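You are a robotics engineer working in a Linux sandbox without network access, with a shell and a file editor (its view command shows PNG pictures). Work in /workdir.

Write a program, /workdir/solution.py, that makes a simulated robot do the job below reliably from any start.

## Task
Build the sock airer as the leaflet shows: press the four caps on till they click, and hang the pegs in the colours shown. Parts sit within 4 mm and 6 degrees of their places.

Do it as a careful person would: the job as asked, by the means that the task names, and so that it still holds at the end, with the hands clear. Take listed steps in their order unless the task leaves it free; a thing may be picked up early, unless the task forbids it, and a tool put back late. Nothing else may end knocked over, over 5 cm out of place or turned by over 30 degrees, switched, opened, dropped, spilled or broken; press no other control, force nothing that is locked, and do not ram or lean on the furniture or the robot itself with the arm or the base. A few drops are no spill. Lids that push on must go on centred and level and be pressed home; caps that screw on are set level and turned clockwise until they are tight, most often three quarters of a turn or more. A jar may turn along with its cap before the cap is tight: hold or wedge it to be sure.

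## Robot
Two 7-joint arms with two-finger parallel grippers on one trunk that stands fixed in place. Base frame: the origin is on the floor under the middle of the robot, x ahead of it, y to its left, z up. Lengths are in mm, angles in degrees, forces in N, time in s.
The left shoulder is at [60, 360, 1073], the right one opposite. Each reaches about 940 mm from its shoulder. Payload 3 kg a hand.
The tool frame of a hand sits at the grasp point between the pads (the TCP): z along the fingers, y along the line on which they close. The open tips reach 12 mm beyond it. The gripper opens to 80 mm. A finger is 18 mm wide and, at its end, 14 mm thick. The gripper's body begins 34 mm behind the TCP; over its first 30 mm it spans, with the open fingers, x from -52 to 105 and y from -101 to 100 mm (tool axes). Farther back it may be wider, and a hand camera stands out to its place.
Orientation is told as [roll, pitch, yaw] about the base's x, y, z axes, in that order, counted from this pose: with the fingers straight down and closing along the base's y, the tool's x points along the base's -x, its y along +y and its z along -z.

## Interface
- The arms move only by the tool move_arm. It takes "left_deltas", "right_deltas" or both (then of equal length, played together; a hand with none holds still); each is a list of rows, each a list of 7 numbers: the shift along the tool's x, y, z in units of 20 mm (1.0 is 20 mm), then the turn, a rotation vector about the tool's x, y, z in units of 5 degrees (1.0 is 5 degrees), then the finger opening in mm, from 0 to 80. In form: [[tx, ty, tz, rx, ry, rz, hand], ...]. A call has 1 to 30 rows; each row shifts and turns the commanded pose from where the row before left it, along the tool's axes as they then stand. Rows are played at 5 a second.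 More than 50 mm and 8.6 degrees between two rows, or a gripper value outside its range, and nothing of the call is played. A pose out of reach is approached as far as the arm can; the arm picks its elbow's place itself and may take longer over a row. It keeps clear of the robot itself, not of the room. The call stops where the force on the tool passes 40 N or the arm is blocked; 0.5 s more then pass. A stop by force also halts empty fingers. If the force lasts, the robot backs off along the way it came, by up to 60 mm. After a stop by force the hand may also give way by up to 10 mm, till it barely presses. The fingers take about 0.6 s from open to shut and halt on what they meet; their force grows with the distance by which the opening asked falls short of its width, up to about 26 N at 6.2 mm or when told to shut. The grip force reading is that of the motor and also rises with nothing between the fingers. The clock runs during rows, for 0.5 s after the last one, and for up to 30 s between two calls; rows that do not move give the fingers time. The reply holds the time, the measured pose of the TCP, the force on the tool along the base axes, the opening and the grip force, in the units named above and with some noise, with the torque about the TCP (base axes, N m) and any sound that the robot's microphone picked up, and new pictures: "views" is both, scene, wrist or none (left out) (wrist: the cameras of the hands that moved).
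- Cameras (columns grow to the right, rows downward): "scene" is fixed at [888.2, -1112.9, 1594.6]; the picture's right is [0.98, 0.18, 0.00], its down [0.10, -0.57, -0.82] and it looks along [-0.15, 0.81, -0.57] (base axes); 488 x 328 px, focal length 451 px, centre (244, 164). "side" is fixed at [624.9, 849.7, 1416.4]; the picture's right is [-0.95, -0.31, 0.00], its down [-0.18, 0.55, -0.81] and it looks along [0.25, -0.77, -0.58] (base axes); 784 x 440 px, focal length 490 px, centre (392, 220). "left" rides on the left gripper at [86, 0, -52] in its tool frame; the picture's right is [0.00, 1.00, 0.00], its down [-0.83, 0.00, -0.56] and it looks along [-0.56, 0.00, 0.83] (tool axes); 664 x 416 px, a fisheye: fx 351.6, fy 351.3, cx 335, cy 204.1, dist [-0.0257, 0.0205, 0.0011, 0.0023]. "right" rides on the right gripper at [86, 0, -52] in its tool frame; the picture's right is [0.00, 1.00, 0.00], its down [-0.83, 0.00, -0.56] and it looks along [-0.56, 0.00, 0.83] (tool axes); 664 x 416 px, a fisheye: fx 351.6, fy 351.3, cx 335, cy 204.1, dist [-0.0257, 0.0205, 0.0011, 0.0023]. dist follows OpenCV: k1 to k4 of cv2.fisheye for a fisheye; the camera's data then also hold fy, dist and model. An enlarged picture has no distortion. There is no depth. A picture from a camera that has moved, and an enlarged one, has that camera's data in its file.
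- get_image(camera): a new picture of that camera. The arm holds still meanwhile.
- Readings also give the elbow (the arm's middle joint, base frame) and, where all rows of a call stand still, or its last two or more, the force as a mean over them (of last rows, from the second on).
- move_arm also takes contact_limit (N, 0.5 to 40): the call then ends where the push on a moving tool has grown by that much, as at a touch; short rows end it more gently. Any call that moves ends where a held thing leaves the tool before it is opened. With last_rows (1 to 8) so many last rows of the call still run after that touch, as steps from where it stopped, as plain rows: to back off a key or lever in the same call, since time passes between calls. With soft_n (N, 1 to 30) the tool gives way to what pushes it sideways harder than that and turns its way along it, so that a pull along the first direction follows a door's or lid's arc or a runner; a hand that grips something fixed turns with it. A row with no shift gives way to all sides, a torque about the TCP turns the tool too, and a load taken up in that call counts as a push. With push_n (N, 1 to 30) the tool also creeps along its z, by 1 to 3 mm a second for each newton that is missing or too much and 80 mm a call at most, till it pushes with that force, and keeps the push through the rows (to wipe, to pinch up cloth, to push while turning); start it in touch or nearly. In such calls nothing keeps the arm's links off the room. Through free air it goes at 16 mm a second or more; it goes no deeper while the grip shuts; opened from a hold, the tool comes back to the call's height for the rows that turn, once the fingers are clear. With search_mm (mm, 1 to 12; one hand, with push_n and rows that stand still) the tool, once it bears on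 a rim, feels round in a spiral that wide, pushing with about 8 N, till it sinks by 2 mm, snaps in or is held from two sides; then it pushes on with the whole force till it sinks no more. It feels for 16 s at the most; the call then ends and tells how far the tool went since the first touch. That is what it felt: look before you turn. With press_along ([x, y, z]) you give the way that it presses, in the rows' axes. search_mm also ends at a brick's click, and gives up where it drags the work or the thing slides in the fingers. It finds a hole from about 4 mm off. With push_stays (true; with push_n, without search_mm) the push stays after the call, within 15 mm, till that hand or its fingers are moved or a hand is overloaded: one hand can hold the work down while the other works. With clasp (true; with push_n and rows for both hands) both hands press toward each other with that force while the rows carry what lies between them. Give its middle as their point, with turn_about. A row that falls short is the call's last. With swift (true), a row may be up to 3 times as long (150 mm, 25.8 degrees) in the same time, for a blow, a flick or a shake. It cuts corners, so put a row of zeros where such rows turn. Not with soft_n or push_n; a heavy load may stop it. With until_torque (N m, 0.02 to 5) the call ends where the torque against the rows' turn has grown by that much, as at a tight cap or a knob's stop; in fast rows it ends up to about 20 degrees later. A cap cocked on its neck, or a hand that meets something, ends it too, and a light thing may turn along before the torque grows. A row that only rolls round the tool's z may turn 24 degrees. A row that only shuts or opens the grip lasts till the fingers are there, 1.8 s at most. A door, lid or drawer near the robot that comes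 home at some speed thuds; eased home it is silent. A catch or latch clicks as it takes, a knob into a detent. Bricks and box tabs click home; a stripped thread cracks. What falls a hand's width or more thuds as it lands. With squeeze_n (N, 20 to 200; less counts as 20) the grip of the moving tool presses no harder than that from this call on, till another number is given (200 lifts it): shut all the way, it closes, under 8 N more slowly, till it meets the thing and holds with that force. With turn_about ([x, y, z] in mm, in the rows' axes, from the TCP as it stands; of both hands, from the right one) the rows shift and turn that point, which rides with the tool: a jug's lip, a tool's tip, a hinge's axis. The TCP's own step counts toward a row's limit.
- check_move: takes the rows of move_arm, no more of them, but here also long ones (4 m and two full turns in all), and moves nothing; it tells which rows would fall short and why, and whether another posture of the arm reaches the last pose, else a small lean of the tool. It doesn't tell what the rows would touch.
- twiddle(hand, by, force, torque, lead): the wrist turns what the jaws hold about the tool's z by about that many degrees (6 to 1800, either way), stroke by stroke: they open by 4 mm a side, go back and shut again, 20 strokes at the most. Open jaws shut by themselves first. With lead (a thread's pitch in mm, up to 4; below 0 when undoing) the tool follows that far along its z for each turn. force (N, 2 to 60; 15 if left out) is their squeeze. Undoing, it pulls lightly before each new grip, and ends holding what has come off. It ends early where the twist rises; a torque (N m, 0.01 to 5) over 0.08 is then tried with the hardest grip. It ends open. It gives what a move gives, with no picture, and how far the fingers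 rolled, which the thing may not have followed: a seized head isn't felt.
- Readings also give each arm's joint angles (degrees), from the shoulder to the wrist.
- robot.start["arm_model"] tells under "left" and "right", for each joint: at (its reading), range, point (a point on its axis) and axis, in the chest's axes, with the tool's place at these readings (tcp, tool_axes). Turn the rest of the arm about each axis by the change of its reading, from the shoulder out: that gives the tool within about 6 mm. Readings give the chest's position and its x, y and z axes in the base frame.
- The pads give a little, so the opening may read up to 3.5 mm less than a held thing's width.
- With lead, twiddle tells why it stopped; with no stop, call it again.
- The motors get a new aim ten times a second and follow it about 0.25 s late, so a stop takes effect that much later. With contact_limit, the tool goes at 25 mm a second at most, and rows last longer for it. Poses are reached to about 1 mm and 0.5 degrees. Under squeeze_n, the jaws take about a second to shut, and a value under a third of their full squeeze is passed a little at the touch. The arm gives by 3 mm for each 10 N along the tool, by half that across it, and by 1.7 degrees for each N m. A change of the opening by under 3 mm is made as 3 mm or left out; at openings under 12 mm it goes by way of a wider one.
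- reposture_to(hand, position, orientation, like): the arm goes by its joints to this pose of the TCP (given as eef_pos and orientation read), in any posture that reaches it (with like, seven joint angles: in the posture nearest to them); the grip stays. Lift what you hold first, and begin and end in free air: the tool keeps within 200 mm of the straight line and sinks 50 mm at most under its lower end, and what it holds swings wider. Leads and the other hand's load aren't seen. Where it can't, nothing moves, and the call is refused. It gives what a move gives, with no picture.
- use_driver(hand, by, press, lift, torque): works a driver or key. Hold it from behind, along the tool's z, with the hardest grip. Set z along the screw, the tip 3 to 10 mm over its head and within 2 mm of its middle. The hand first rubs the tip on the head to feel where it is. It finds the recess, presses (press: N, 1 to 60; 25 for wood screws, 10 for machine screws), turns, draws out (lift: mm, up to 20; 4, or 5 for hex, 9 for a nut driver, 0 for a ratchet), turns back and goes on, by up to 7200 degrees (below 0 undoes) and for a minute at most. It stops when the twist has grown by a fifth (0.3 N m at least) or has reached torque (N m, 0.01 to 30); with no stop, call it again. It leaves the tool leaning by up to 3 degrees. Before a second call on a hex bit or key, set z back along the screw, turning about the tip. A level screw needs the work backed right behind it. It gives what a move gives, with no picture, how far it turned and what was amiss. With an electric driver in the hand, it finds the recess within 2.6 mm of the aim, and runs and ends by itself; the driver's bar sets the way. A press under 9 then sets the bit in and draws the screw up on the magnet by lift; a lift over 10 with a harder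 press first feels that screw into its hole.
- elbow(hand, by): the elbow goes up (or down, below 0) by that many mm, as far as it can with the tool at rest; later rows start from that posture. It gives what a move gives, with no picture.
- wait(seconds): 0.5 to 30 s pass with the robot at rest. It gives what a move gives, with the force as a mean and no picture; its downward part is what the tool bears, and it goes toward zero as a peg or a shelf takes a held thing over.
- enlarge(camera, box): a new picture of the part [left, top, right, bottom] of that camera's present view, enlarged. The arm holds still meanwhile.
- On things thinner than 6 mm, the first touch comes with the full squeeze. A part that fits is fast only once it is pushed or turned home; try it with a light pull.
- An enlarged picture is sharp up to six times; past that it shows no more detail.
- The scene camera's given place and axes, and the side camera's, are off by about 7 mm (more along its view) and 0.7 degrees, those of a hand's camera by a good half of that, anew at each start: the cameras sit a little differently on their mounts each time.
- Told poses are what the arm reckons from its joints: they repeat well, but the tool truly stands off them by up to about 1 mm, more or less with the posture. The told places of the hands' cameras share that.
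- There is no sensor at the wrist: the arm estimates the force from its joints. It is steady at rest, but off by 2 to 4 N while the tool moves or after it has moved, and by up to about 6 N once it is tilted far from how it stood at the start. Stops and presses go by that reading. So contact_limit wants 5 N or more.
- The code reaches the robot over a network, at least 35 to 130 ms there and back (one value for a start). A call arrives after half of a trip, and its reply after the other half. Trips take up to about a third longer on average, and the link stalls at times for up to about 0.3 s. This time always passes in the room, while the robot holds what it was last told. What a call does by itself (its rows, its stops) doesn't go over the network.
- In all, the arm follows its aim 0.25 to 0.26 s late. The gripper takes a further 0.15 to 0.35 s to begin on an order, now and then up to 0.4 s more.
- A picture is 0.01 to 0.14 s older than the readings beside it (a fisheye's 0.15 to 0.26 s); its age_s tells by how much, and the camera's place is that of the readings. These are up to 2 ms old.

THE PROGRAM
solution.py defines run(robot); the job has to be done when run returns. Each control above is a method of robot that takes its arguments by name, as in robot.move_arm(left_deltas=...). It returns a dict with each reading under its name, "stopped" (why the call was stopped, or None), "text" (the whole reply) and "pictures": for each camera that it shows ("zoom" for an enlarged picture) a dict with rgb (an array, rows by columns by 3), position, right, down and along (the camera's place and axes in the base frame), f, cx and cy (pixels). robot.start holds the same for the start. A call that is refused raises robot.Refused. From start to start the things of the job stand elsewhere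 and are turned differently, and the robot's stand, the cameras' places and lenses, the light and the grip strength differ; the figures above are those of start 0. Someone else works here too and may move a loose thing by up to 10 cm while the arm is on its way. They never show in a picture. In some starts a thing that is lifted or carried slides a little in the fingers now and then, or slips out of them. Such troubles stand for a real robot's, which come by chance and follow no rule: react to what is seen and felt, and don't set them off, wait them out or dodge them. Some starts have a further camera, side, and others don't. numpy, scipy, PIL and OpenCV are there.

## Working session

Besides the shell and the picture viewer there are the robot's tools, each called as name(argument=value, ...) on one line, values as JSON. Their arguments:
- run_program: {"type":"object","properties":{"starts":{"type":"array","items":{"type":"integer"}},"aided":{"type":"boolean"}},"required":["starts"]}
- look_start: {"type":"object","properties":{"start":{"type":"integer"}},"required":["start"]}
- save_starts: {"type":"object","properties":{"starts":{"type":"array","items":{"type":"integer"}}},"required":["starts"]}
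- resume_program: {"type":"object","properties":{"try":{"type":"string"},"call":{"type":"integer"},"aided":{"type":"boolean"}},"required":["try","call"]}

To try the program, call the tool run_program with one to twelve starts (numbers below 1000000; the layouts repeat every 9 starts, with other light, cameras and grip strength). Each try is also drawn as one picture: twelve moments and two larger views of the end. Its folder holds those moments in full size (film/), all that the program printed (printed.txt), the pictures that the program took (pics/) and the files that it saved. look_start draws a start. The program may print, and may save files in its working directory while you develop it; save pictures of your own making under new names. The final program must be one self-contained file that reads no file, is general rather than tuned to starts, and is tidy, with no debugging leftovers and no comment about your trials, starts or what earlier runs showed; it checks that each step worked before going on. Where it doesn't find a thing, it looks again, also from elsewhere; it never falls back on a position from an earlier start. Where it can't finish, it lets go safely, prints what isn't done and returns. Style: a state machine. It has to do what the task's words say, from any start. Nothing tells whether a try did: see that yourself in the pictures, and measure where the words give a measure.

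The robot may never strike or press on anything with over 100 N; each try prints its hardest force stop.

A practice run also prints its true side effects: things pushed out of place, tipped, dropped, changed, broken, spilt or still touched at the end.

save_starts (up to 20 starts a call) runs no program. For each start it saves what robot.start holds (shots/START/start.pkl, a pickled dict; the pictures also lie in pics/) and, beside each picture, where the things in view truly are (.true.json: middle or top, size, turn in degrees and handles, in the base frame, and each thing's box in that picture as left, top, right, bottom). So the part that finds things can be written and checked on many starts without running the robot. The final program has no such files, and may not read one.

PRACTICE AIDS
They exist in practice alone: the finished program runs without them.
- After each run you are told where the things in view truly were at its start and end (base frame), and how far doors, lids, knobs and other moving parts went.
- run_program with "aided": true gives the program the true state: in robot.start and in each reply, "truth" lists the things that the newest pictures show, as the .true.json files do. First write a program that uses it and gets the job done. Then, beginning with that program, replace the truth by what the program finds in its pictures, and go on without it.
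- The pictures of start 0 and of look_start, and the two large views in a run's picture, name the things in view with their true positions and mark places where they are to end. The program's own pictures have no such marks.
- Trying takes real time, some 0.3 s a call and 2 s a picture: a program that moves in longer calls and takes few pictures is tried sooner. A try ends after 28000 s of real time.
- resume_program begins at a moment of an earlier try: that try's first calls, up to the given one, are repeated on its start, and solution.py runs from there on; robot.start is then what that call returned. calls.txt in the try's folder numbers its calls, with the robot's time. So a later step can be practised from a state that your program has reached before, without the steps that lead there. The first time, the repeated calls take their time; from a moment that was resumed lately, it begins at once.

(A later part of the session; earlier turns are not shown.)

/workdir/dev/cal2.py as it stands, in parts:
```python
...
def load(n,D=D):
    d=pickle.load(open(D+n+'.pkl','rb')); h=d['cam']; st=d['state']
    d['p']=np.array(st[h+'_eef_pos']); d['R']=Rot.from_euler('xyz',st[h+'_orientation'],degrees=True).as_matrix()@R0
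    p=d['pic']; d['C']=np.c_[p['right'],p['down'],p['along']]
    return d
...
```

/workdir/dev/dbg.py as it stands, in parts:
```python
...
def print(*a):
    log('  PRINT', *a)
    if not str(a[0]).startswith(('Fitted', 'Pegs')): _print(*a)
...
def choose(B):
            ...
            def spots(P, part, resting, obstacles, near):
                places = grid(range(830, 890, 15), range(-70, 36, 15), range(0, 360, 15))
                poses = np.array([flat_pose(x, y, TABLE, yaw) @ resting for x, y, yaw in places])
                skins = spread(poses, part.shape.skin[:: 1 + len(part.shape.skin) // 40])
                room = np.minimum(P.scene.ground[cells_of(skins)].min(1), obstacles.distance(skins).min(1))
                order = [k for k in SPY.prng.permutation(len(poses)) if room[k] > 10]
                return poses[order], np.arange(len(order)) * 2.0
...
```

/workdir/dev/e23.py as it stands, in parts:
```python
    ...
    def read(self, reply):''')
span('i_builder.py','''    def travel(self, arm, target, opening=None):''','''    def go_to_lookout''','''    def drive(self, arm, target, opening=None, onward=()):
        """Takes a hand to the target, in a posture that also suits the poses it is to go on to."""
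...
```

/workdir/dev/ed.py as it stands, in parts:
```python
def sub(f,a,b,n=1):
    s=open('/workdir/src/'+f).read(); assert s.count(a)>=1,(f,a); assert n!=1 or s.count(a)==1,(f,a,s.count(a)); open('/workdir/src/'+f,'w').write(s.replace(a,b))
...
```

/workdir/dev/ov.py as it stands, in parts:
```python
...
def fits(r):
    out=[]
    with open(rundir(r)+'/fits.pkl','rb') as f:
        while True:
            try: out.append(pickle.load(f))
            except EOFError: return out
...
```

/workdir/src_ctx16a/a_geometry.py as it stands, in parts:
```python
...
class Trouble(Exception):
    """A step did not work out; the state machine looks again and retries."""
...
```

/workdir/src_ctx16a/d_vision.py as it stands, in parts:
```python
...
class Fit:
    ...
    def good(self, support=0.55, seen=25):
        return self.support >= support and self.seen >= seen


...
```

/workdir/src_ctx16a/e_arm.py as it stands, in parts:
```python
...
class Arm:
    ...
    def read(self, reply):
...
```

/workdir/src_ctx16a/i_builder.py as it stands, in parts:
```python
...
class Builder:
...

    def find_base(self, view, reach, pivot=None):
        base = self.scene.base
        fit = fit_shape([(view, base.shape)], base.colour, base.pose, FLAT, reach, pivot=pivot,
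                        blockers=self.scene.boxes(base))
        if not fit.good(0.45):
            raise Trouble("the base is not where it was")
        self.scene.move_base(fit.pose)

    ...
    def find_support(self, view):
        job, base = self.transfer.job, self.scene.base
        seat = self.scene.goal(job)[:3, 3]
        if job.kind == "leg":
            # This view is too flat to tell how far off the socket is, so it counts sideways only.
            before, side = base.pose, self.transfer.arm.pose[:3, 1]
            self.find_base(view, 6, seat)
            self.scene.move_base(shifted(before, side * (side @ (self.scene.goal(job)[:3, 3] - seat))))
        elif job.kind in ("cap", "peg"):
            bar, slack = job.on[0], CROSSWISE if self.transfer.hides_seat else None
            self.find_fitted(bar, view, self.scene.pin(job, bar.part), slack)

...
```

run_program(starts=[700,602,604,605], aided=true)

```text
start 700: the program ran to its end; ended at 526 s after 274 calls; force stops 0; side effects: none; picture: runs/046_start700/film.png
truly, at the start (base frame, mm): teal airer base middle [855.0, -3.0, 758.0], turned -81.0 degrees; white airer leg middle [847.0, 194.0, 748.0], turned -87.0 degrees; white airer leg middle [856.0, 263.0, 748.0], turned -97.0 degrees; white airer leg middle [846.0, 312.0, 748.0], turned -87.0 degrees; white airer leg middle [824.0, 386.0, 748.0], turned -83.0 degrees; grey end rail middle [604.0, 259.0, 746.0], turned 4.0 degrees; wooden peg bar middle [617.0, -67.0, 746.0], turned -88.0 degrees; grey end rail middle [667.0, 292.0, 746.0], turned -5.0 degrees; wooden peg bar middle [703.0, 44.0, 746.0], turned -89.0 degrees; red dolly peg middle [818.0, -323.0, 786.0], turned -91.0 degrees; red dolly peg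 middle [770.0, -368.0, 786.0], turned -91.0 degrees; yellow dolly peg middle [771.0, -278.0, 786.0], turned -91.0 degrees; yellow dolly peg middle [817.0, -413.0, 786.0], turned -91.0 degrees; purple dolly peg middle [769.0, -413.0, 786.0], turned -91.0 degrees; purple dolly peg middle [819.0, -278.0, 786.0], turned -91.0 degrees; blue dolly peg middle [818.0, -368.0, 786.0], turned -91.0 degrees
truly, at the end (base frame, mm): teal airer base middle [688.0, -3.0, 758.0], turned -90.0 degrees; white airer leg middle [616.0, -132.0, 852.0], turned -180.0 degrees; white airer leg middle [760.0, 125.0, 852.0], turned -179.0 degrees; white airer leg middle [614.0, 124.0, 852.0], turned -179.0 degrees; white airer leg middle [762.0, -131.0, 852.0], turned -90.0 degrees; grey end rail middle [688.0, 124.0, 926.0], turned 90.0 degrees; wooden peg bar middle [770.0, -560.0, 746.0], turned 180.0 degrees; grey end rail middle [688.0, -132.0, 926.0], turned -90.0 degrees; wooden peg bar middle [735.0, -490.0, 746.0], turned 180.0 degrees; red dolly peg middle [818.0, -323.0, 786.0], turned -91.0 degrees; red dolly peg middle [770.0, -368.0, 786.0], turned -91.0 degrees; yellow dolly peg middle [771.0, -278.0, 786.0], turned -91.0 degrees; yellow dolly peg middle [817.0, -413.0, 786.0], turned -91.0 degrees; purple dolly peg middle [769.0, -413.0, 786.0], turned -91.0 degrees; purple dolly peg middle [819.0, -278.0, 786.0], turned -91.0 degrees; blue dolly peg middle [818.0, -368.0, 786.0], turned -91.0 degrees
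plant ('leg', 3)
#45 Setback in GRASP: the bar has slipped from the right hand
#82 Setback in REACH: the cap is not where it was
halted at 274

start 602: the program ran to its end; ended at 416 s after 240 calls; force stops 0; side effects: none; picture: runs/046_start602/film.png
truly, at the start (base frame, mm): teal airer base middle [857.0, 19.0, 758.0], turned -77.0 degrees; white airer leg middle [830.0, 210.0, 748.0], turned -90.0 degrees; white airer leg middle [814.0, 272.0, 748.0], turned -89.0 degrees; white airer leg middle [821.0, 322.0, 748.0], turned -93.0 degrees; white airer leg middle [822.0, 394.0, 748.0], turned -85.0 degrees; grey end rail middle [624.0, 257.0, 746.0], turned -2.0 degrees; wooden peg bar middle [633.0, -105.0, 746.0], turned -89.0 degrees; grey end rail middle [667.0, 275.0, 746.0], turned -2.0 degrees; wooden peg bar middle [681.0, -27.0, 746.0], turned -88.0 degrees; red dolly peg middle [833.0, -236.0, 786.0], turned -83.0 degrees; red dolly peg middle [791.0, -286.0, 786.0], turned -83.0 degrees; yellow dolly peg middle [780.0, -197.0, 786.0], turned -83.0 degrees; yellow dolly peg middle [844.0, -325.0, 786.0], turned -83.0 degrees; purple dolly peg middle [797.0, -331.0, 786.0], turned -83.0 degrees; purple dolly peg middle [828.0, -191.0, 786.0], turned -83.0 degrees; blue dolly peg middle [839.0, -281.0, 786.0], turned -83.0 degrees
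truly, at the end (base frame, mm): teal airer base middle [687.0, -1.0, 758.0], turned -90.0 degrees; white airer leg middle [614.0, 126.0, 852.0], turned -180.0 degrees; white airer leg middle [760.0, 127.0, 852.0], turned -180.0 degrees; white airer leg middle [614.0, -129.0, 852.0], turned -180.0 degrees; white airer leg middle [761.0, -129.0, 852.0], turned -90.0 degrees; grey end rail middle [687.0, 127.0, 926.0], turned -90.0 degrees; wooden peg bar middle [735.0, -492.0, 746.0], turned 150.0 degrees; grey end rail middle [688.0, -128.0, 926.0], turned -90.0 degrees; wooden peg bar middle [876.0, -455.0, 746.0], turned -30.0 degrees; red dolly peg middle [833.0, -236.0, 786.0], turned -83.0 degrees; red dolly peg middle [791.0, -286.0, 786.0], turned -83.0 degrees; yellow dolly peg middle [780.0, -197.0, 786.0], turned -83.0 degrees; yellow dolly peg middle [844.0, -325.0, 786.0], turned -83.0 degrees; purple dolly peg middle [797.0, -331.0, 786.0], turned -83.0 degrees; purple dolly peg middle [828.0, -191.0, 786.0], turned -83.0 degrees; blue dolly peg middle [839.0, -281.0, 786.0], turned -83.0 degrees
plant ('leg', 3)
halted at 240

start 604: the program ran to its end; ended at 689 s after 334 calls; force stops 0; side effects: none; picture: runs/046_start604/film.png
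truly, at the start (base frame, mm): teal airer base middle [848.0, 16.0, 758.0], turned -102.0 degrees; white airer leg middle [843.0, 221.0, 748.0], turned -87.0 degrees; white airer leg middle [830.0, 260.0, 748.0], turned -90.0 degrees; white airer leg middle [818.0, 305.0, 748.0], turned -86.0 degrees; white airer leg middle [825.0, 387.0, 748.0], turned -95.0 degrees; grey end rail middle [625.0, 284.0, 746.0], turned -2.0 degrees; wooden peg bar middle [640.0, -95.0, 746.0], turned -93.0 degrees; grey end rail middle [678.0, 301.0, 746.0], turned 0.0 degrees; wooden peg bar middle [687.0, 0.0, 746.0], turned -90.0 degrees; red dolly peg middle [875.0, -291.0, 786.0], turned -104.0 degrees; red dolly peg middle [818.0, -323.0, 786.0], turned -104.0 degrees; yellow dolly peg middle [839.0, -236.0, 786.0], turned -104.0 degrees; yellow dolly peg middle [854.0, -378.0, 786.0], turned -104.0 degrees; purple dolly peg middle [807.0, -367.0, 786.0], turned -104.0 degrees; purple dolly peg middle [886.0, -247.0, 786.0], turned -104.0 degrees; blue dolly peg middle [864.0, -335.0, 786.0], turned -104.0 degrees
truly, at the end (base frame, mm): teal airer base middle [689.0, 11.0, 758.0], turned -90.0 degrees; white airer leg middle [616.0, 139.0, 852.0], turned -180.0 degrees; white airer leg middle [762.0, 139.0, 852.0], turned -180.0 degrees; white airer leg middle [762.0, -117.0, 852.0], turned -90.0 degrees; white airer leg middle [616.0, -117.0, 852.0], turned 180.0 degrees; grey end rail middle [689.0, 138.0, 926.0], turned -90.0 degrees; wooden peg bar middle [770.0, -490.0, 746.0], turned -180.0 degrees; grey end rail middle [689.0, -117.0, 926.0], turned -90.0 degrees; wooden peg bar middle [770.0, -559.0, 746.0], turned -180.0 degrees; red dolly peg middle [875.0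, -291.0, 786.0], turned -104.0 degrees; red dolly peg middle [818.0, -323.0, 786.0], turned -104.0 degrees; yellow dolly peg middle [839.0, -236.0, 786.0], turned -104.0 degrees; yellow dolly peg middle [854.0, -378.0, 786.0], turned -104.0 degrees; purple dolly peg middle [807.0, -367.0, 786.0], turned -104.0 degrees; purple dolly peg middle [886.0, -247.0, 786.0], turned -104.0 degrees; blue dolly peg middle [864.0, -335.0, 786.0], turned -104.0 degrees
plant ('leg', 1)
#201 Setback in ALIGN: the base is not where it was
#226 Setback in ALIGN: the base is not where it was
#296 Setback in GRASP: the rail has slipped from the left hand
halted at 334

start 605: the program ran to its end; ended at 920 s after 400 calls; force stops 0; side effects: none; picture: runs/046_start605/film.png
truly, at the start (base frame, mm): teal airer base middle [852.0, -5.0, 758.0], turned -76.0 degrees; white airer leg middle [897.0, 195.0, 748.0], turned -89.0 degrees; white airer leg middle [872.0, 241.0, 748.0], turned -85.0 degrees; white airer leg middle [845.0, 289.0, 748.0], turned -93.0 degrees; white airer leg middle [840.0, 361.0, 748.0], turned -95.0 degrees; grey end rail middle [611.0, 296.0, 746.0], turned 6.0 degrees; wooden peg bar middle [636.0, -65.0, 746.0], turned -88.0 degrees; grey end rail middle [672.0, 313.0, 746.0], turned -7.0 degrees; wooden peg bar middle [688.0, 15.0, 746.0], turned -92.0 degrees; red dolly peg middle [829.0, -309.0, 786.0], turned -88.0 degrees; red dolly peg middle [783.0, -356.0, 786.0], turned -88.0 degrees; yellow dolly peg middle [780.0, -266.0, 786.0], turned -88.0 degrees; yellow dolly peg middle [833.0, -399.0, 786.0], turned -88.0 degrees; purple dolly peg middle [785.0, -401.0, 786.0], turned -88.0 degrees; purple dolly peg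 middle [827.0, -264.0, 786.0], turned -88.0 degrees; blue dolly peg middle [831.0, -354.0, 786.0], turned -88.0 degrees
truly, at the end (base frame, mm): teal airer base middle [686.0, 1.0, 758.0], turned -90.0 degrees; white airer leg middle [613.0, 130.0, 852.0], turned 180.0 degrees; white airer leg middle [613.0, -126.0, 852.0], turned -180.0 degrees; white airer leg middle [759.0, -127.0, 852.0], turned -90.0 degrees; white airer leg middle [759.0, 130.0, 852.0], turned 180.0 degrees; grey end rail middle [686.0, -127.0, 926.0], turned -90.0 degrees; wooden peg bar middle [771.0, -525.0, 746.0], turned 180.0 degrees; grey end rail middle [686.0, 130.0, 926.0], turned 90.0 degrees; wooden peg bar middle [770.0, -595.0, 746.0], turned -180.0 degrees; red dolly peg middle [829.0, -309.0, 786.0], turned -88.0 degrees; red dolly peg middle [783.0, -356.0, 786.0], turned -88.0 degrees; yellow dolly peg middle [780.0, -266.0, 786.0], turned -88.0 degrees; yellow dolly peg middle [833.0, -399.0, 786.0], turned -88.0 degrees; purple dolly peg middle [785.0, -401.0, 786.0], turned -88.0 degrees; purple dolly peg middle [827.0, -264.0, 786.0], turned -88.0 degrees; blue dolly peg middle [831.0, -354.0, 786.0], turned -88.0 degrees
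plant ('rail', 4)
#92 Setback in REACH: the leg is not where it was
#146 Setback in LAY_DOWN: the leg has slipped from the left hand
#287 Setback in LAY_DOWN: the rail has slipped from the left hand
halted at 400
```

```bash
cd /workdir/dev; for r in 700 602 604 605; do echo == $r; grep -E "PLANT|PLAN |HAUL|WAY|TROUBLE|FALLEN|STOCK" ../runs/046_start$r/log.txt | cut -c1-130 | awk '/PLANT/{p=1} p' | head -34; done
```

```text
== 700
== 602
== 604
== 605
  PLANT rail [860.  35.]
  PLAN right cap (723,-230) y104 l20 -> SPOT (630,-385) y75 l19 m61 o32/32 cpu 4s
  PLAN left leg (819,363) y-4 l0 -> SPOT (770,476) y-90 l0 m59 o28/28 cpu 4s
  TROUBLE the leg is not where it was
TAKE_STOCK #102 t=212
  STOCK {'peg': 8, 'rail': 2, 'cap': 4, 'leg': 4, 'bar': 2} base [686.   -6.3] 0 cpu 24
  PLAN left leg (815,290) y-3 l0 -> SPOT (796,540) y-150 l0 m58 o28/28 cpu 2s
  PLAN left leg (788,535) y-150 l39 -> far right leg (750,-134) y0 l-50 m59 o28/28 cpu 2s
  PLAN left leg (841,238) y4 l-10 -> SPOT (680,516) y-120 l-10 m58 o28/28 cpu 2s
  TROUBLE the leg has slipped from the left hand
TAKE_STOCK #158 t=335
  STOCK {'rail': 2, 'peg': 8, 'cap': 4, 'leg': 3, 'bar': 2} base [685.4  -6.4] 0 cpu 19
  PLAN left leg (719,471) y-100 l40 -> near right leg (612,-125) y-89 l-50 m61 o28/28 cpu 0s
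  PLAN left leg (847,400) y-3 l-10 -> SPOT (770,416) y-90 l-10 m59 o28/28 cpu 2s
  PLAN left leg (770,406) y-90 l39 -> far left leg (759,129) y-90 l-49 m61 o28/28 cpu 0s
  PLAN left leg (865,194) y-178 l19 -> SPOT (770,284) y-90 l20 m53 o28/28 cpu 1s
  PLAN left leg (770,294) y89 l39 -> near left leg (611,128) y-89 l-50 m58 o28/28 cpu 0s
  HAUL right [685.3  -7.6] 0 -> [688.  73.] 0 cpu 35
TAKE_STOCK #274 t=572
  STOCK {'peg': 8, 'rail': 2, 'cap': 4, 'bar': 2} base [685.8  70.6] 0 cpu 20
  PLAN left rail (821,66) y-45 l-14 -> SPOT (742,432) y-60 l-14 m44 o34/34 cpu 1s
  TROUBLE the rail has slipped from the left hand
TAKE_STOCK #299 t=635
  STOCK {'cap': 4, 'peg': 8, 'rail': 2, 'bar': 2} base [685.7  70.7] 0 cpu 41
  FALLEN rail grey [802.8  89.3 759.4] axis [-87.  46.  16.] askew
TAKE_STOCK #305 t=677
  STOCK {'cap': 4, 'peg': 8, 'rail': 2, 'bar': 2} base [685.9  69.1] 0 cpu 45
  FALLEN rail grey [803.   89.7 761.8] axis [ 88. -46. -16.] askew
  PLAN left rail (804,89) y-27 l-5 -> SPOT (770,385) y-60 l-14 m52 o34/34 cpu 2s
TAKE_STOCK #329 t=748
  STOCK {'rail': 2, 'peg': 8, 'cap': 4, 'bar': 2} base [686.2  70.8] 0 cpu 25
  PLAN left rail (672,337) y-94 l0 -> SPOT (652,406) y-60 l0 m59 o34/34 cpu 2s
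  HAUL left [686.2  70.8] 0 -> [688.   3.] 0 cpu 1
TAKE_STOCK #362 t=837
```

```bash
cd /workdir/dev; awk '/#18[0-9] |#19[0-9] /{p=1} p' ../runs/046_start604/log.txt | cut -c1-170 | head -90
```

```text
   #181 t=344 l  [837.0, 220.8, 754.7] F [0.3, 1.9, 1.4] w 15.4  
LAY_DOWN #182 t=345
   #184 t=351 l 8.0 [771.1, 308.8, 754.6] F [0.1, 1.7, 1.6] w 15.4 STOP 
CHOOSE #186 t=354
  PLAN left leg (770,294) y89 l39 -> near left leg (616,148) y-90 l-50 m58 o28/28 cpu 0s
SIGHT_SEAT #186 t=354
   fit #188 base 0.77/289 e0.7 moved [ 0.4 -0.5  0. ] [-0. -0. -0.] err [ 0.7 -0.4 -0.1]
REACH #188 t=358
   fit #190 leg 0.99/189 e1.0 moved [ 1.  -0.2  0. ] [-0. -0. -0.] err [ 0.  -0.2  0. ]
GRASP #190 t=365
   #192 t=368 l 8.0 [771.2, 294.2, 756.5] F [-0.4, 2.0, 1.4] w 28.6  
   #196 t=372 l  [771.2, 294.4, 757.6] F [0.7, 2.5, 0.3] w 15.4  
ALIGN #197 t=373
   load #199 leg best 0.88 slid [-0.6 -0.  -1.7] [-0.1 -0.   0.1] err [0.2 1.4 1.1] cpu 0.1
   fit #199 base 0.47/213 e0.7 moved [-0.1 -0.5  0. ] [-0.  -0.   0.3] err [ 1.2 -0.6 -0.1]
   load #201 leg best 0.88 slid [-0.1 -0.1  0. ] [-0.   0.1 -0. ] err [-0.2  0.3  1. ] cpu 0.1
   fit #201 base 0.40/210 e0.7 moved [-0.3 -0.6  0. ] [-0.  -0.   0.2] err [ 0.8 -0.7 -0.1]
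  TROUBLE the base is not where it was
  PRINT Setback in ALIGN: the base is not where it was
RECOVER #201 t=381
LAY_DOWN #202 t=382
   #204 t=391 l 8.0 [772.0, 292.8, 757.6] F [0.8, 1.8, 3.7] w 15.4  
CHOOSE #206 t=394
LOOK_ROUND #206 t=394
TAKE_STOCK #216 t=414
  STOCK {'leg': 1, 'cap': 4, 'peg': 8, 'rail': 2, 'bar': 2} base [688.4  11.6] 0 cpu 23
CHOOSE #216 t=414
  PLAN left leg (768,291) y90 l40 -> near left leg (615,148) y-89 l-50 m59 o28/28 cpu 0s
SIGHT_SEAT #216 t=414
   fit #218 base 0.83/347 e1.0 moved [ 1.1 -0.9  0. ] [-0. -0. -0.] err [ 0.4 -0.3 -0.1]
REACH #218 t=440
   fit #220 leg 1.00/188 e1.0 moved [-0.5  0.7  0. ] [-0.  0.  0.] err [-0.2  0.2  0. ]
GRASP #220 t=445
   #222 t=449 l 8.0 [767.7, 292.1, 756.6] F [-0.3, 2.6, 0.1] w 28.3  
   #223 t=450 l  [767.8, 292.4, 756.9] F [1.1, 1.1, 0.8] w 15.4  
ALIGN #224 t=451
   load #226 leg best 0.90 slid [-0.8  0.3 -1.7] [-0.2 -0.1  0.1] err [0.2 1.2 1.4] cpu 0.1
   fit #226 base 0.42/211 e0.8 moved [ 0.1 -0.3  0. ] [-0.  -0.   0.1] err [ 0.9 -0.5 -0.1]
  TROUBLE the base is not where it was
  PRINT Setback in ALIGN: the base is not where it was
RECOVER #226 t=458
LAY_DOWN #227 t=459
   #229 t=468 l 8.0 [767.9, 290.4, 756.9] F [0.9, 2.3, 2.1] w 15.4  
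CHOOSE #231 t=471
LOOK_ROUND #231 t=471
TAKE_STOCK #241 t=490
  STOCK {'leg': 1, 'cap': 4, 'peg': 8, 'rail': 2, 'bar': 2} base [688.9  11.7] 0 cpu 25
CHOOSE #241 t=490
  PLAN left leg (769,289) y90 l40 -> near left leg (615,148) y-89 l-50 m59 o28/28 cpu 0s
SIGHT_SEAT #241 t=490
   fit #243 base 0.81/361 e1.0 moved [ 0.7 -0.6  0. ] [-0.  -0.  -0.1] err [ 0.3 -0.1 -0.1]
REACH #243 t=518
   fit #245 leg 0.99/191 e1.0 moved [-1.2  0.6  0. ] [-0.  0.  0.] err [-0.2  0.1  0. ]
GRASP #245 t=523
   #247 t=526 l 8.0 [767.7, 290.4, 756.5] F [0.4, 2.5, 0.4] w 27.7  
   #248 t=528 l  [767.6, 290.4, 756.5] F [-0.3, 3.3, 0.5] w 15.4  
ALIGN #249 t=529
   load #251 leg best 0.88 slid [-1.1  0.7 -2. ] [-0.1  0.2 -0.2] err [0.2 0.5 1.9] cpu 0.1
   fit #251 base 0.67/213 e0.8 moved [ 0.2 -0.6  0. ] [-0.  -0.   0.4] err [ 1.3 -0.2 -0.1]
INSERT #251 t=535
   #256 t=542 l 12 [616.0, 146.8, 830.6] F [0.7, 5.1, 5.1] w 15.4  
RELEASE #256 t=542
VERIFY #258 t=545
   fit #259 leg 0.94/146 e0.9 moved [-0.4  1.   0. ] [ 0.2 -0.1  0.1] err [0.2 0.9 0. ]
  PRINT Fitted the near left leg
CHOOSE #259 t=545
  PLAN left rail (678,299) y-89 l10 -> right rail (689,-117) y179 l9 m60 o34/34 cpu 0s
SIGHT_SEAT #259 t=545
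   fit #261 leg 1.00/32 e1.0 moved [-0.4  0.3  0. ] [ 0.   0.  -0.1] err [0.1 0.2 0. ]
   fit #263 leg 0.93/43 e1.0 moved [-0.6 -0.2 -0. ] [-0.3 -0.1  0.1] err [ 0.1 -0.7  0. ]
REACH #263 t=555
   fit #265 rail 0.99/362 e1.0 moved [0.  0.7 0. ] [-0. -0. -0.] err [ 0.1 -0.5  0. ]
GRASP #265 t=560
   #270 t=566 l 8.0 [678.4, 300.8, 755.6] F [1.2, -0.5, 0.7] w 33.6  
   #274 t=570 l  [678.8, 300.2, 755.3] F [-0.2, -0.1, 2.5] w 21.3  
ALIGN #275 t=571
   load #277 rail best 0.88 slid [0.5 0.7 0.6] [-0.1  0.3 -0.1] err [ 0.2  0.1 -1.4] cpu 0.1
INSERT #277 t=576
   #279 t=580 l 12 [688.8, -116.5, 935.1] F [-0.2, 0.5, 0.9] w 21.3  
RELEASE #279 t=580
VERIFY #281 t=583
   fit #282 rail 0.88/307 e0.9 moved [-0.  -0.7 -0.1] [-0.   0.3  0.1] err [ 0.  -0.7 -0.1]
  PRINT Fitted the right rail
CHOOSE #282 t=583
  PLAN left rail (625,283) y-92 l0 -> left rail (689,138) y179 l0 m61 o34/34 cpu 0s
SIGHT_SEAT #282 t=583
   fit #284 leg 0.99/69 e1.0 moved [-1.5 -0.8  0. ] [ 0.2 -0.5 -0.4] err [-0.1 -0.5  0. ]
   fit #286 leg 0.78/97 e0.6 moved [-1.3 -0.7  0. ] [ 0.1 -0.5 -0.3] err [ 0.1 -0.7  0. ]
REACH #286 t=590
   fit #288 rail 0.99/352 e1.0 moved [-0.2  0.5  0. ] [-0.  0.  0.] err [-0.   0.2  0. ]
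```

```bash
cd /workdir/dev; export OMP_NUM_THREADS=1; cat > t70.py <<'EOF'
import glob,pickle,numpy as np
exec(open('/workdir/dev/ov.py').read().split("if __name__")[0])
rows=[]
for f in sorted(glob.glob('/workdir/runs/0[34]*/fits.pkl')):
    with open(f,'rb') as h:
        while True:
            try: d=pickle.load(h)
            except Exception: break
            if d['state']=='align' and d['kind']=='base': rows.append((d['fit'][1],d['fit'][2],f.split('/')[-2],d['n']))
s=np.array([r[0] for r in rows]); print(len(s),np.percentile(s,[0,1,2,5,10,25,50]).round(2))
for r in sorted(rows)[:20]: print(r)
EOF
python3 t70.py; sed -n '/if __name__/,$p' ov.py
```

```text
294 [0.4  0.42 0.47 0.63 0.66 0.73 0.79]
(np.float64(0.3952380952380952), 210, '046_start604', 201)
(np.float64(0.4), 210, '033_start402', 219)
(np.float64(0.4144144144144144), 222, '030_start301', 153)
(np.float64(0.4218009478672986), 211, '046_start604', 226)
(np.float64(0.45023696682464454), 211, '045_start604', 212)
(np.float64(0.4519230769230769), 208, '045_start604', 214)
(np.float64(0.47058823529411764), 153, '033_start401', 120)
(np.float64(0.47417840375586856), 213, '046_start604', 199)
(np.float64(0.4748201438848921), 139, '033_start401', 118)
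(np.float64(0.47794117647058826), 272, '037_start605', 170)
(np.float64(0.5215311004784688), 209, '037_start604', 275)
(np.float64(0.5819672131147541), 244, '037_start603', 183)
(np.float64(0.611353711790393), 229, '037_start605', 207)
(np.float64(0.6222222222222222), 180, '030_start303', 148)
(np.float64(0.6290322580645161), 186, '045_start602', 135)
(np.float64(0.6324786324786325), 234, '033_start404', 178)
(np.float64(0.6353790613718412), 277, '033_start404', 147)
(np.float64(0.6385542168674698), 166, '037_start604', 146)
(np.float64(0.6390532544378699), 169, '030_start310', 117)
(np.float64(0.639344262295082), 244, '037_start603', 185)
if __name__=='__main__':
    sheet([overlay(sys.argv[1],int(n)) for n in sys.argv[4:]],int(sys.argv[2]),int(sys.argv[3]))
```

```bash
cd /workdir/dev; export OMP_NUM_THREADS=1; head -40 ov.py; python3 ov.py 046_604 2 664 199 201 226 251; ls -t ../view | head -2
```

```text
"""ov.py run cols width n... : overlays of the fits in these pictures"""
exec(open('/workdir/dev/vt.py').read())
import glob
def unpack(d):
    v=object.__new__(View); v.__dict__.update(d); v.rgb=cv2.imdecode(d['rgb'],1).astype(np.float32); return v
def rundir(r): return sorted(glob.glob('/workdir/runs/%s*'%r.replace('_','_start')))[0]
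def fits(r):
    out=[]
    with open(rundir(r)+'/fits.pkl','rb') as f:
        while True:
            try: out.append(pickle.load(f))
            except EOFError: return out
def view(r,n): return unpack(pickle.load(open(rundir(r)+'/v%04d.pkl'%n,'rb')))
def truths(r):
    out={}
    with open(rundir(r)+'/truth.pkl','rb') as f:
        while True:
            try: n,t,T=pickle.load(f); out[n]=T
            except EOFError: return out
def shape_of(f): return SHAPES.get(f['kind'],PEG_ABOVE_BLOCK)
def again(r,f,v=None): return fit_shape([(v or view(r,f['n']),shape_of(f))],f['colour'],f['pose'],f['slack'],f['reach'],f['frame'],f['pivot'],f['blockers'])
def overlay(r,n,k=2):
    v=view(r,n); im=None; best={}
    for f in fits(r):
        if f['n']==n and f['fit'][1]>=best.get(f['kind'],{'fit':(0,-1)})['fit'][1]: best[f['kind']]=f
    for f in best.values(): im=draw(v,shape_of(f),f['fit'][0],im,f['blockers'],k=k)
    im=im[::-1,::-1].copy(); cv2.putText(im,'%d %s '%(n,f['state'])+' '.join('%s %.2f'%(a,f['fit'][1]) for a,f in best.items()),(10,40),0,1.3,(0,255,0),2)
    return im
if __name__=='__main__':
    sheet([overlay(sys.argv[1],int(n)) for n in sys.argv[4:]],int(sys.argv[2]),int(sys.argv[3]))
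a.png
m_right.png
```

View /workdir/view/a.png

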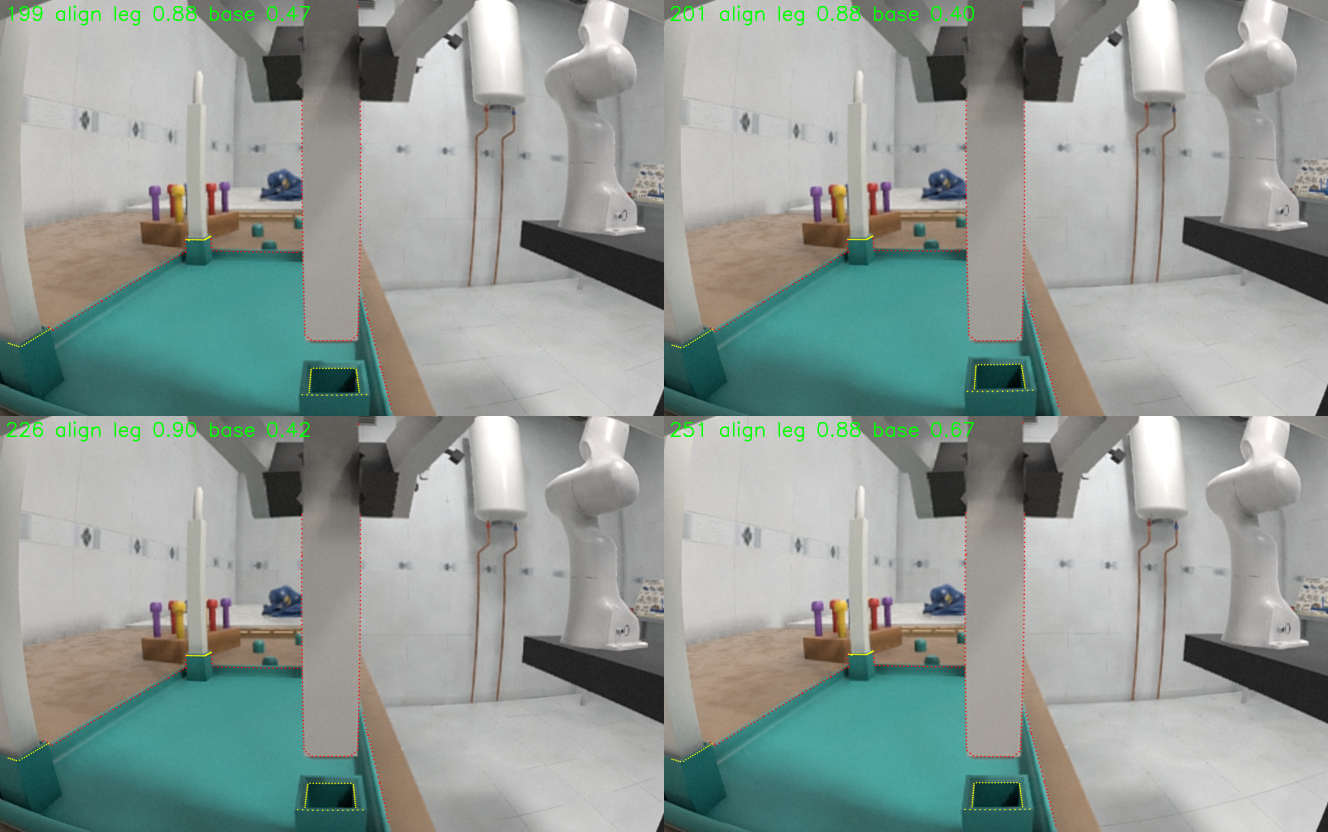

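```bash
cd /workdir/runs; cat 036_*/printed.txt 043_*/printed.txt | grep -h "Setback" | sed 's/^#[0-9]* //' | sed -E 's/(left|right) hand/hand/; s/(purple|blue|red|yellow) peg [0-9] of the (far|near) bar/peg/; s/(far|near) (left|right) //' | sort | uniq -c | sort -rn; cd ../dev; cat > t71.py <<'EOF'
import glob,pickle,numpy as np,collections
exec(open('/workdir/dev/ov.py').read().split("if __name__")[0])
rows=collections.defaultdict(list)
for f in sorted(glob.glob('/workdir/runs/0[34]*/fits.pkl')):
    if f.split('/')[-2]<'033': continue
    best={}
    with open(f,'rb') as h:
        while True:
            try: d=pickle.load(h)
            except Exception: break
            k=(d['n'],d['state'],d['kind'])
            if k not in best or d['fit'][1]>best[k][0]: best[k]=(d['fit'][1],d['fit'][2])
    for (n,s,k),v in best.items(): rows[s,k].append((*v,f.split('/')[-2],n))
for k,v in sorted(rows.items()):
    s=np.array([r[0] for r in v]); print(k,len(s),np.percentile(s,[0,1,2,5,10,50]).round(2))
EOF
OMP_NUM_THREADS=1 python3 t71.py
```

```text
     12 Setback in MAKE_ROOM: no hand can fetch the white leg
     10 Setback in REACH: the peg is not where it was
      6 Setback in ALIGN: the near bar is not where it was
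      5 Setback in REACH: the cap is not where it was
      4 Setback in ALIGN: the leg has slipped from the hand
      3 Setback in GRASP: the leg has slipped from the hand
      3 Setback in ALIGN: the peg has slipped from the hand
      2 Setback in LAY_DOWN: the leg has slipped from the hand
      2 Setback in LAY_DOWN: the bar has slipped from the hand
      2 Setback in GRASP: the fingers missed the cap
      2 Setback in ALIGN: the cap cannot be lined up
      1 Setback in VERIFY: the right rail is not in its place
      1 Setback in READ_LEAFLET: the leaflet's plan is not to be seen
      1 Setback in REACH: the rail is not where it was
      1 Setback in REACH: the leg is not where it was
      1 Setback in GRASP: the rail stands on its edge
      1 Setback in GRASP: the peg has slipped from the hand
      1 Setback in ALIGN: the rail has slipped from the hand
      1 Setback in ALIGN: the cap has slipped from the hand
      1 Setback in ALIGN: the cap has slid too far in the fingers
      1 Setback in ALIGN: the base is not where it was
('align', 'bar') 424 [0.03 0.1  0.59 0.66 0.7  0.83]
('align', 'base') 212 [0.4  0.42 0.46 0.6  0.65 0.78]
('align', 'cap') 139 [0.75 0.77 0.78 0.8  0.82 0.94]
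('align', 'leg') 212 [0.67 0.74 0.77 0.84 0.88 0.95]
('align', 'peg') 224 [0.67 0.71 0.72 0.75 0.8  0.91]
('align', 'rail') 70 [0.83 0.84 0.85 0.86 0.86 0.92]
('inspect', 'cap') 20 [1. 1. 1. 1. 1. 1.]
('inspect', 'peg') 17 [1. 1. 1. 1. 1. 1.]
('move_base', 'base') 70 [0.5  0.51 0.52 0.54 0.62 0.72]
('reach', 'bar') 147 [0.   0.25 0.69 0.85 0.9  0.98]
('reach', 'cap') 141 [0.   0.   0.56 0.77 0.82 0.98]
('reach', 'leg') 317 [0.   0.12 0.9  0.93 0.94 0.98]
('reach', 'peg') 55 [0.56 0.57 0.59 0.6  0.69 0.82]
('reach', 'peg_above') 149 [0.63 0.68 0.7  0.78 0.8  0.91]
('reach', 'rail') 79 [0.9  0.93 0.94 0.94 0.95 0.99]
('sight_seat', 'bar') 5 [0.85 0.85 0.85 0.85 0.85 0.86]
('sight_seat', 'base') 150 [0.58 0.6  0.6  0.65 0.68 0.81]
('sight_seat', 'leg') 152 [0.01 0.05 0.09 0.11 0.71 0.95]
('sight_seat', 'rail') 100 [0.76 0.77 0.78 0.84 0.89 0.98]
('verify', 'bar') 43 [0.42 0.43 0.43 0.79 0.89 0.97]
('verify', 'cap') 77 [0.   0.   0.   0.   0.52 0.98]
('verify', 'leg') 140 [0.07 0.13 0.37 0.64 0.8  0.94]
('verify', 'peg') 151 [0.   0.   0.   0.35 0.78 0.92]
('verify', 'rail') 67 [0.1  0.1  0.11 0.37 0.86 0.9 ]
```

```bash
cd /workdir/runs; for f in 043_*/printed.txt; do echo "$f: $(grep Setback $f | sed 's/Setback in //' | uniq -c | tr -s ' ' | tr '\n' ';')"; done; grep -l "near bar is not" 036_*/printed.txt; grep -c "leg is not where" 03[3-9]*/log.txt 04*/log.txt | grep -v ":0"; grep -h -B3 "TROUBLE the .* leg is not where" 03[7-9]*/log.txt 04*/log.txt | grep -E "fit|TROUBLE" | head -20
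```

```text
043_start700/printed.txt:  1 REACH: the cap is not where it was; 1 ALIGN: the leg has slipped from the left hand; 2 GRASP: the leg has slipped from the left hand; 12 MAKE_ROOM: no hand can fetch the white leg;
043_start701/printed.txt:  1 REACH: the peg is not where it was;
043_start702/printed.txt:  1 ALIGN: the peg has slipped from the right hand;
043_start703/printed.txt:  1 LAY_DOWN: the bar has slipped from the right hand; 1 ALIGN: the rail has slipped from the left hand; 1 REACH: the rail is not where it was; 1 GRASP: the rail stands on its edge; 1 ALIGN: the cap has slid too far in the fingers; 1 REACH: the peg is not where it was;
043_start704/printed.txt:  1 REACH: the cap is not where it was; 2 ALIGN: the leg has slipped from the left hand; 2 ALIGN: the peg has slipped from the right hand; 1 GRASP: the peg has slipped from the right hand;
043_start705/printed.txt: 
043_start706/printed.txt: 
043_start707/printed.txt:  1 REACH: the cap is not where it was;
043_start708/printed.txt:  1 LAY_DOWN: the bar has slipped from the right hand; 1 LAY_DOWN: the leg has slipped from the left hand; 1 GRASP: the leg has slipped from the left hand; 1 LAY_DOWN: the leg has slipped from the left hand;
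043_start709/printed.txt: 
043_start710/printed.txt: 
043_start711/printed.txt: 
036_start501/printed.txt
033_start406/log.txt:20
033_start407/log.txt:2
037_start604/log.txt:2
045_start603/log.txt:2
046_start605/log.txt:2
```

```bash
cd /workdir/dev; cat > /tmp/e.py <<'EOF'
from ed import *
sub('i_builder.py','''    def find_base(self, view, reach, pivot=None):''','''    def find_base(self, view, reach, pivot=None, support=0.45):''')
sub('i_builder.py','''        if not fit.good(0.45):
            raise Trouble("the base is not where it was")''','''        if not fit.good(support):
            raise Trouble("the base is not where it was")''')
sub('i_builder.py','''            self.find_base(view, 6, seat)
''','''            self.find_base(view, 6, seat, support=0.3)
''')
EOF
PYTHONPATH=.:$PYTHONPATH python3 /tmp/e.py; grep -n "def good" -A4 ../src/d_vision.py
sed -i 's/range(830, 890, 15), range(-70, 36, 15)/range(830, 890, 15), range(-70, 71, 15)/' dbg.py
X="PLANTS=[('leg',3),('leg',3),('leg',2),('leg',0),('leg',0)]; SEED=2" python3 mk.py 4 9
```

```text
85:    def good(self, support=0.55, seen=25):
86-        return self.support >= support and self.seen >= seen
87-
88-
89-def outline(view, shape, pose, spacing=4.0):
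```

run_program(starts=[700,602,604,606], aided=true)

```text
start 700: the program ran to its end; ended at 1000 s after 384 calls; force stops 0; side effects: none; picture: runs/047_start700/film.png
truly, at the start (base frame, mm): teal airer base middle [855.0, -3.0, 758.0], turned -81.0 degrees; white airer leg middle [847.0, 194.0, 748.0], turned -87.0 degrees; white airer leg middle [856.0, 263.0, 748.0], turned -97.0 degrees; white airer leg middle [846.0, 312.0, 748.0], turned -87.0 degrees; white airer leg middle [824.0, 386.0, 748.0], turned -83.0 degrees; grey end rail middle [604.0, 259.0, 746.0], turned 4.0 degrees; wooden peg bar middle [617.0, -67.0, 746.0], turned -88.0 degrees; grey end rail middle [667.0, 292.0, 746.0], turned -5.0 degrees; wooden peg bar middle [703.0, 44.0, 746.0], turned -89.0 degrees; red dolly peg middle [818.0, -323.0, 786.0], turned -91.0 degrees; red dolly peg middle [770.0, -368.0, 786.0], turned -91.0 degrees; yellow dolly peg middle [771.0, -278.0, 786.0], turned -91.0 degrees; yellow dolly peg middle [817.0, -413.0, 786.0], turned -91.0 degrees; purple dolly peg middle [769.0, -413.0, 786.0], turned -91.0 degrees; purple dolly peg middle [819.0, -278.0, 786.0], turned -91.0 degrees; blue dolly peg middle [818.0, -368.0, 786.0], turned -91.0 degrees
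truly, at the end (base frame, mm): teal airer base middle [691.0, 4.0, 758.0], turned -90.0 degrees; white airer leg middle [765.0, -123.0, 852.0], turned -90.0 degrees; white airer leg middle [618.0, -124.0, 852.0], turned 0.0 degrees; white airer leg middle [762.0, 133.0, 852.0], turned -180.0 degrees; white airer leg middle [616.0, 131.0, 852.0], turned -180.0 degrees; grey end rail middle [700.0, 456.0, 746.0], turned 90.0 degrees; wooden peg bar middle [770.0, -559.0, 746.0], turned -180.0 degrees; grey end rail middle [700.0, 385.0, 746.0], turned 90.0 degrees; wooden peg bar middle [735.0, -489.0, 746.0], turned 180.0 degrees; red dolly peg middle [818.0, -323.0, 786.0], turned -91.0 degrees; red dolly peg middle [770.0, -368.0, 786.0], turned -91.0 degrees; yellow dolly peg middle [771.0, -278.0, 786.0], turned -91.0 degrees; yellow dolly peg middle [817.0, -413.0, 786.0], turned -91.0 degrees; purple dolly peg middle [665.0, -350.0, 748.0], turned 56.0 degrees; purple dolly peg middle [819.0, -278.0, 786.0], turned -91.0 degrees; blue dolly peg middle [818.0, -368.0, 786.0], turned -91.0 degrees
plant ('leg', 3)
#152 Setback in LAY_DOWN: the leg has slipped from the left hand
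#281 Setback in REACH: the peg is not where it was
#321 Setback in LAY_DOWN: the leg has slipped from the left hand
halted at 384

start 602: the program ran to its end; ended at 499 s after 250 calls; force stops 0; side effects: none; picture: runs/047_start602/film.png
truly, at the start (base frame, mm): teal airer base middle [857.0, 19.0, 758.0], turned -77.0 degrees; white airer leg middle [830.0, 210.0, 748.0], turned -90.0 degrees; white airer leg middle [814.0, 272.0, 748.0], turned -89.0 degrees; white airer leg middle [821.0, 322.0, 748.0], turned -93.0 degrees; white airer leg middle [822.0, 394.0, 748.0], turned -85.0 degrees; grey end rail middle [624.0, 257.0, 746.0], turned -2.0 degrees; wooden peg bar middle [633.0, -105.0, 746.0], turned -89.0 degrees; grey end rail middle [667.0, 275.0, 746.0], turned -2.0 degrees; wooden peg bar middle [681.0, -27.0, 746.0], turned -88.0 degrees; red dolly peg middle [833.0, -236.0, 786.0], turned -83.0 degrees; red dolly peg middle [791.0, -286.0, 786.0], turned -83.0 degrees; yellow dolly peg middle [780.0, -197.0, 786.0], turned -83.0 degrees; yellow dolly peg middle [844.0, -325.0, 786.0], turned -83.0 degrees; purple dolly peg middle [797.0, -331.0, 786.0], turned -83.0 degrees; purple dolly peg middle [828.0, -191.0, 786.0], turned -83.0 degrees; blue dolly peg middle [839.0, -281.0, 786.0], turned -83.0 degrees
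truly, at the end (base frame, mm): teal airer base middle [686.0, 1.0, 758.0], turned -90.0 degrees; white airer leg middle [759.0, 129.0, 852.0], turned -180.0 degrees; white airer leg middle [614.0, -128.0, 852.0], turned -180.0 degrees; white airer leg middle [760.0, -127.0, 852.0], turned -90.0 degrees; white airer leg middle [613.0, 128.0, 852.0], turned -180.0 degrees; grey end rail middle [624.0, 257.0, 746.0], turned -2.0 degrees; wooden peg bar middle [736.0, -491.0, 746.0], turned 149.0 degrees; grey end rail middle [667.0, 275.0, 746.0], turned -2.0 degrees; wooden peg bar middle [875.0, -457.0, 746.0], turned -30.0 degrees; red dolly peg middle [833.0, -236.0, 786.0], turned -83.0 degrees; red dolly peg middle [791.0, -286.0, 786.0], turned -83.0 degrees; yellow dolly peg middle [780.0, -197.0, 786.0], turned -83.0 degrees; yellow dolly peg middle [844.0, -325.0, 786.0], turned -83.0 degrees; purple dolly peg middle [797.0, -331.0, 786.0], turned -83.0 degrees; purple dolly peg middle [828.0, -191.0, 786.0], turned -83.0 degrees; blue dolly peg middle [839.0, -281.0, 786.0], turned -83.0 degrees
plant ('leg', 3)
halted at 250

start 604: the program ran to its end; ended at 489 s after 234 calls; force stops 0; side effects: none; picture: runs/047_start604/film.png
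truly, at the start (base frame, mm): teal airer base middle [848.0, 16.0, 758.0], turned -102.0 degrees; white airer leg middle [843.0, 221.0, 748.0], turned -87.0 degrees; white airer leg middle [830.0, 260.0, 748.0], turned -90.0 degrees; white airer leg middle [818.0, 305.0, 748.0], turned -86.0 degrees; white airer leg middle [825.0, 387.0, 748.0], turned -95.0 degrees; grey end rail middle [625.0, 284.0, 746.0], turned -2.0 degrees; wooden peg bar middle [640.0, -95.0, 746.0], turned -93.0 degrees; grey end rail middle [678.0, 301.0, 746.0], turned 0.0 degrees; wooden peg bar middle [687.0, 0.0, 746.0], turned -90.0 degrees; red dolly peg middle [875.0, -291.0, 786.0], turned -104.0 degrees; red dolly peg middle [818.0, -323.0, 786.0], turned -104.0 degrees; yellow dolly peg middle [839.0, -236.0, 786.0], turned -104.0 degrees; yellow dolly peg middle [854.0, -378.0, 786.0], turned -104.0 degrees; purple dolly peg middle [807.0, -367.0, 786.0], turned -104.0 degrees; purple dolly peg middle [886.0, -247.0, 786.0], turned -104.0 degrees; blue dolly peg middle [864.0, -335.0, 786.0], turned -104.0 degrees
truly, at the end (base frame, mm): teal airer base middle [690.0, 5.0, 758.0], turned -90.0 degrees; white airer leg middle [618.0, 134.0, 852.0], turned 180.0 degrees; white airer leg middle [763.0, 133.0, 852.0], turned 180.0 degrees; white airer leg middle [763.0, -123.0, 852.0], turned -90.0 degrees; white airer leg middle [616.0, -122.0, 852.0], turned 180.0 degrees; grey end rail middle [625.0, 284.0, 746.0], turned -2.0 degrees; wooden peg bar middle [771.0, -490.0, 746.0], turned 180.0 degrees; grey end rail middle [678.0, 301.0, 746.0], turned 0.0 degrees; wooden peg bar middle [771.0, -560.0, 746.0], turned -180.0 degrees; red dolly peg middle [875.0, -291.0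, 786.0], turned -104.0 degrees; red dolly peg middle [818.0, -323.0, 786.0], turned -104.0 degrees; yellow dolly peg middle [839.0, -236.0, 786.0], turned -104.0 degrees; yellow dolly peg middle [854.0, -378.0, 786.0], turned -104.0 degrees; purple dolly peg middle [807.0, -367.0, 786.0], turned -104.0 degrees; purple dolly peg middle [886.0, -247.0, 786.0], turned -104.0 degrees; blue dolly peg middle [864.0, -335.0, 786.0], turned -104.0 degrees
plant ('leg', 0)
#76 Setback in LAY_DOWN: the leg has slipped from the left hand
halted at 234

start 606: the program ran to its end; ended at 438 s after 231 calls; force stops 0; side effects: none; picture: runs/047_start606/film.png
truly, at the start (base frame, mm): teal airer base middle [829.0, -2.0, 758.0], turned -85.0 degrees; white airer leg middle [825.0, 223.0, 748.0], turned -93.0 degrees; white airer leg middle [830.0, 260.0, 748.0], turned -90.0 degrees; white airer leg middle [829.0, 313.0, 748.0], turned -89.0 degrees; white airer leg middle [816.0, 370.0, 748.0], turned -94.0 degrees; grey end rail middle [626.0, 325.0, 746.0], turned 1.0 degrees; wooden peg bar middle [635.0, 42.0, 746.0], turned -89.0 degrees; grey end rail middle [668.0, 307.0, 746.0], turned 1.0 degrees; wooden peg bar middle [688.0, -51.0, 746.0], turned -89.0 degrees; red dolly peg middle [846.0, -319.0, 786.0], turned -61.0 degrees; red dolly peg middle [825.0, -381.0, 786.0], turned -61.0 degrees; yellow dolly peg middle [783.0, -302.0, 786.0], turned -61.0 degrees; yellow dolly peg middle [889.0, -398.0, 786.0], turned -61.0 degrees; purple dolly peg middle [847.0, -421.0, 786.0], turned -61.0 degrees; purple dolly peg middle [825.0, -279.0, 786.0], turned -61.0 degrees; blue dolly peg middle [868.0, -358.0, 786.0], turned -61.0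 degrees
truly, at the end (base frame, mm): teal airer base middle [687.0, -1.0, 758.0], turned -90.0 degrees; white airer leg middle [613.0, 127.0, 852.0], turned -179.0 degrees; white airer leg middle [759.0, 128.0, 852.0], turned -180.0 degrees; white airer leg middle [761.0, -128.0, 852.0], turned -90.0 degrees; white airer leg middle [615.0, -129.0, 852.0], turned -180.0 degrees; grey end rail middle [626.0, 325.0, 746.0], turned 1.0 degrees; wooden peg bar middle [736.0, -455.0, 746.0], turned 150.0 degrees; grey end rail middle [668.0, 307.0, 746.0], turned 1.0 degrees; wooden peg bar middle [770.0, -595.0, 746.0], turned -180.0 degrees; red dolly peg middle [846.0, -319.0, 786.0], turned -61.0 degrees; red dolly peg middle [825.0, -381.0, 786.0], turned -61.0 degrees; yellow dolly peg middle [783.0, -302.0, 786.0], turned -61.0 degrees; yellow dolly peg middle [889.0, -398.0, 786.0], turned -61.0 degrees; purple dolly peg middle [847.0, -421.0, 786.0], turned -61.0 degrees; purple dolly peg middle [825.0, -279.0, 786.0], turned -61.0 degrees; blue dolly peg middle [868.0, -358.0, 786.0], turned -61.0 degrees
plant ('leg', 0)
halted at 231
```

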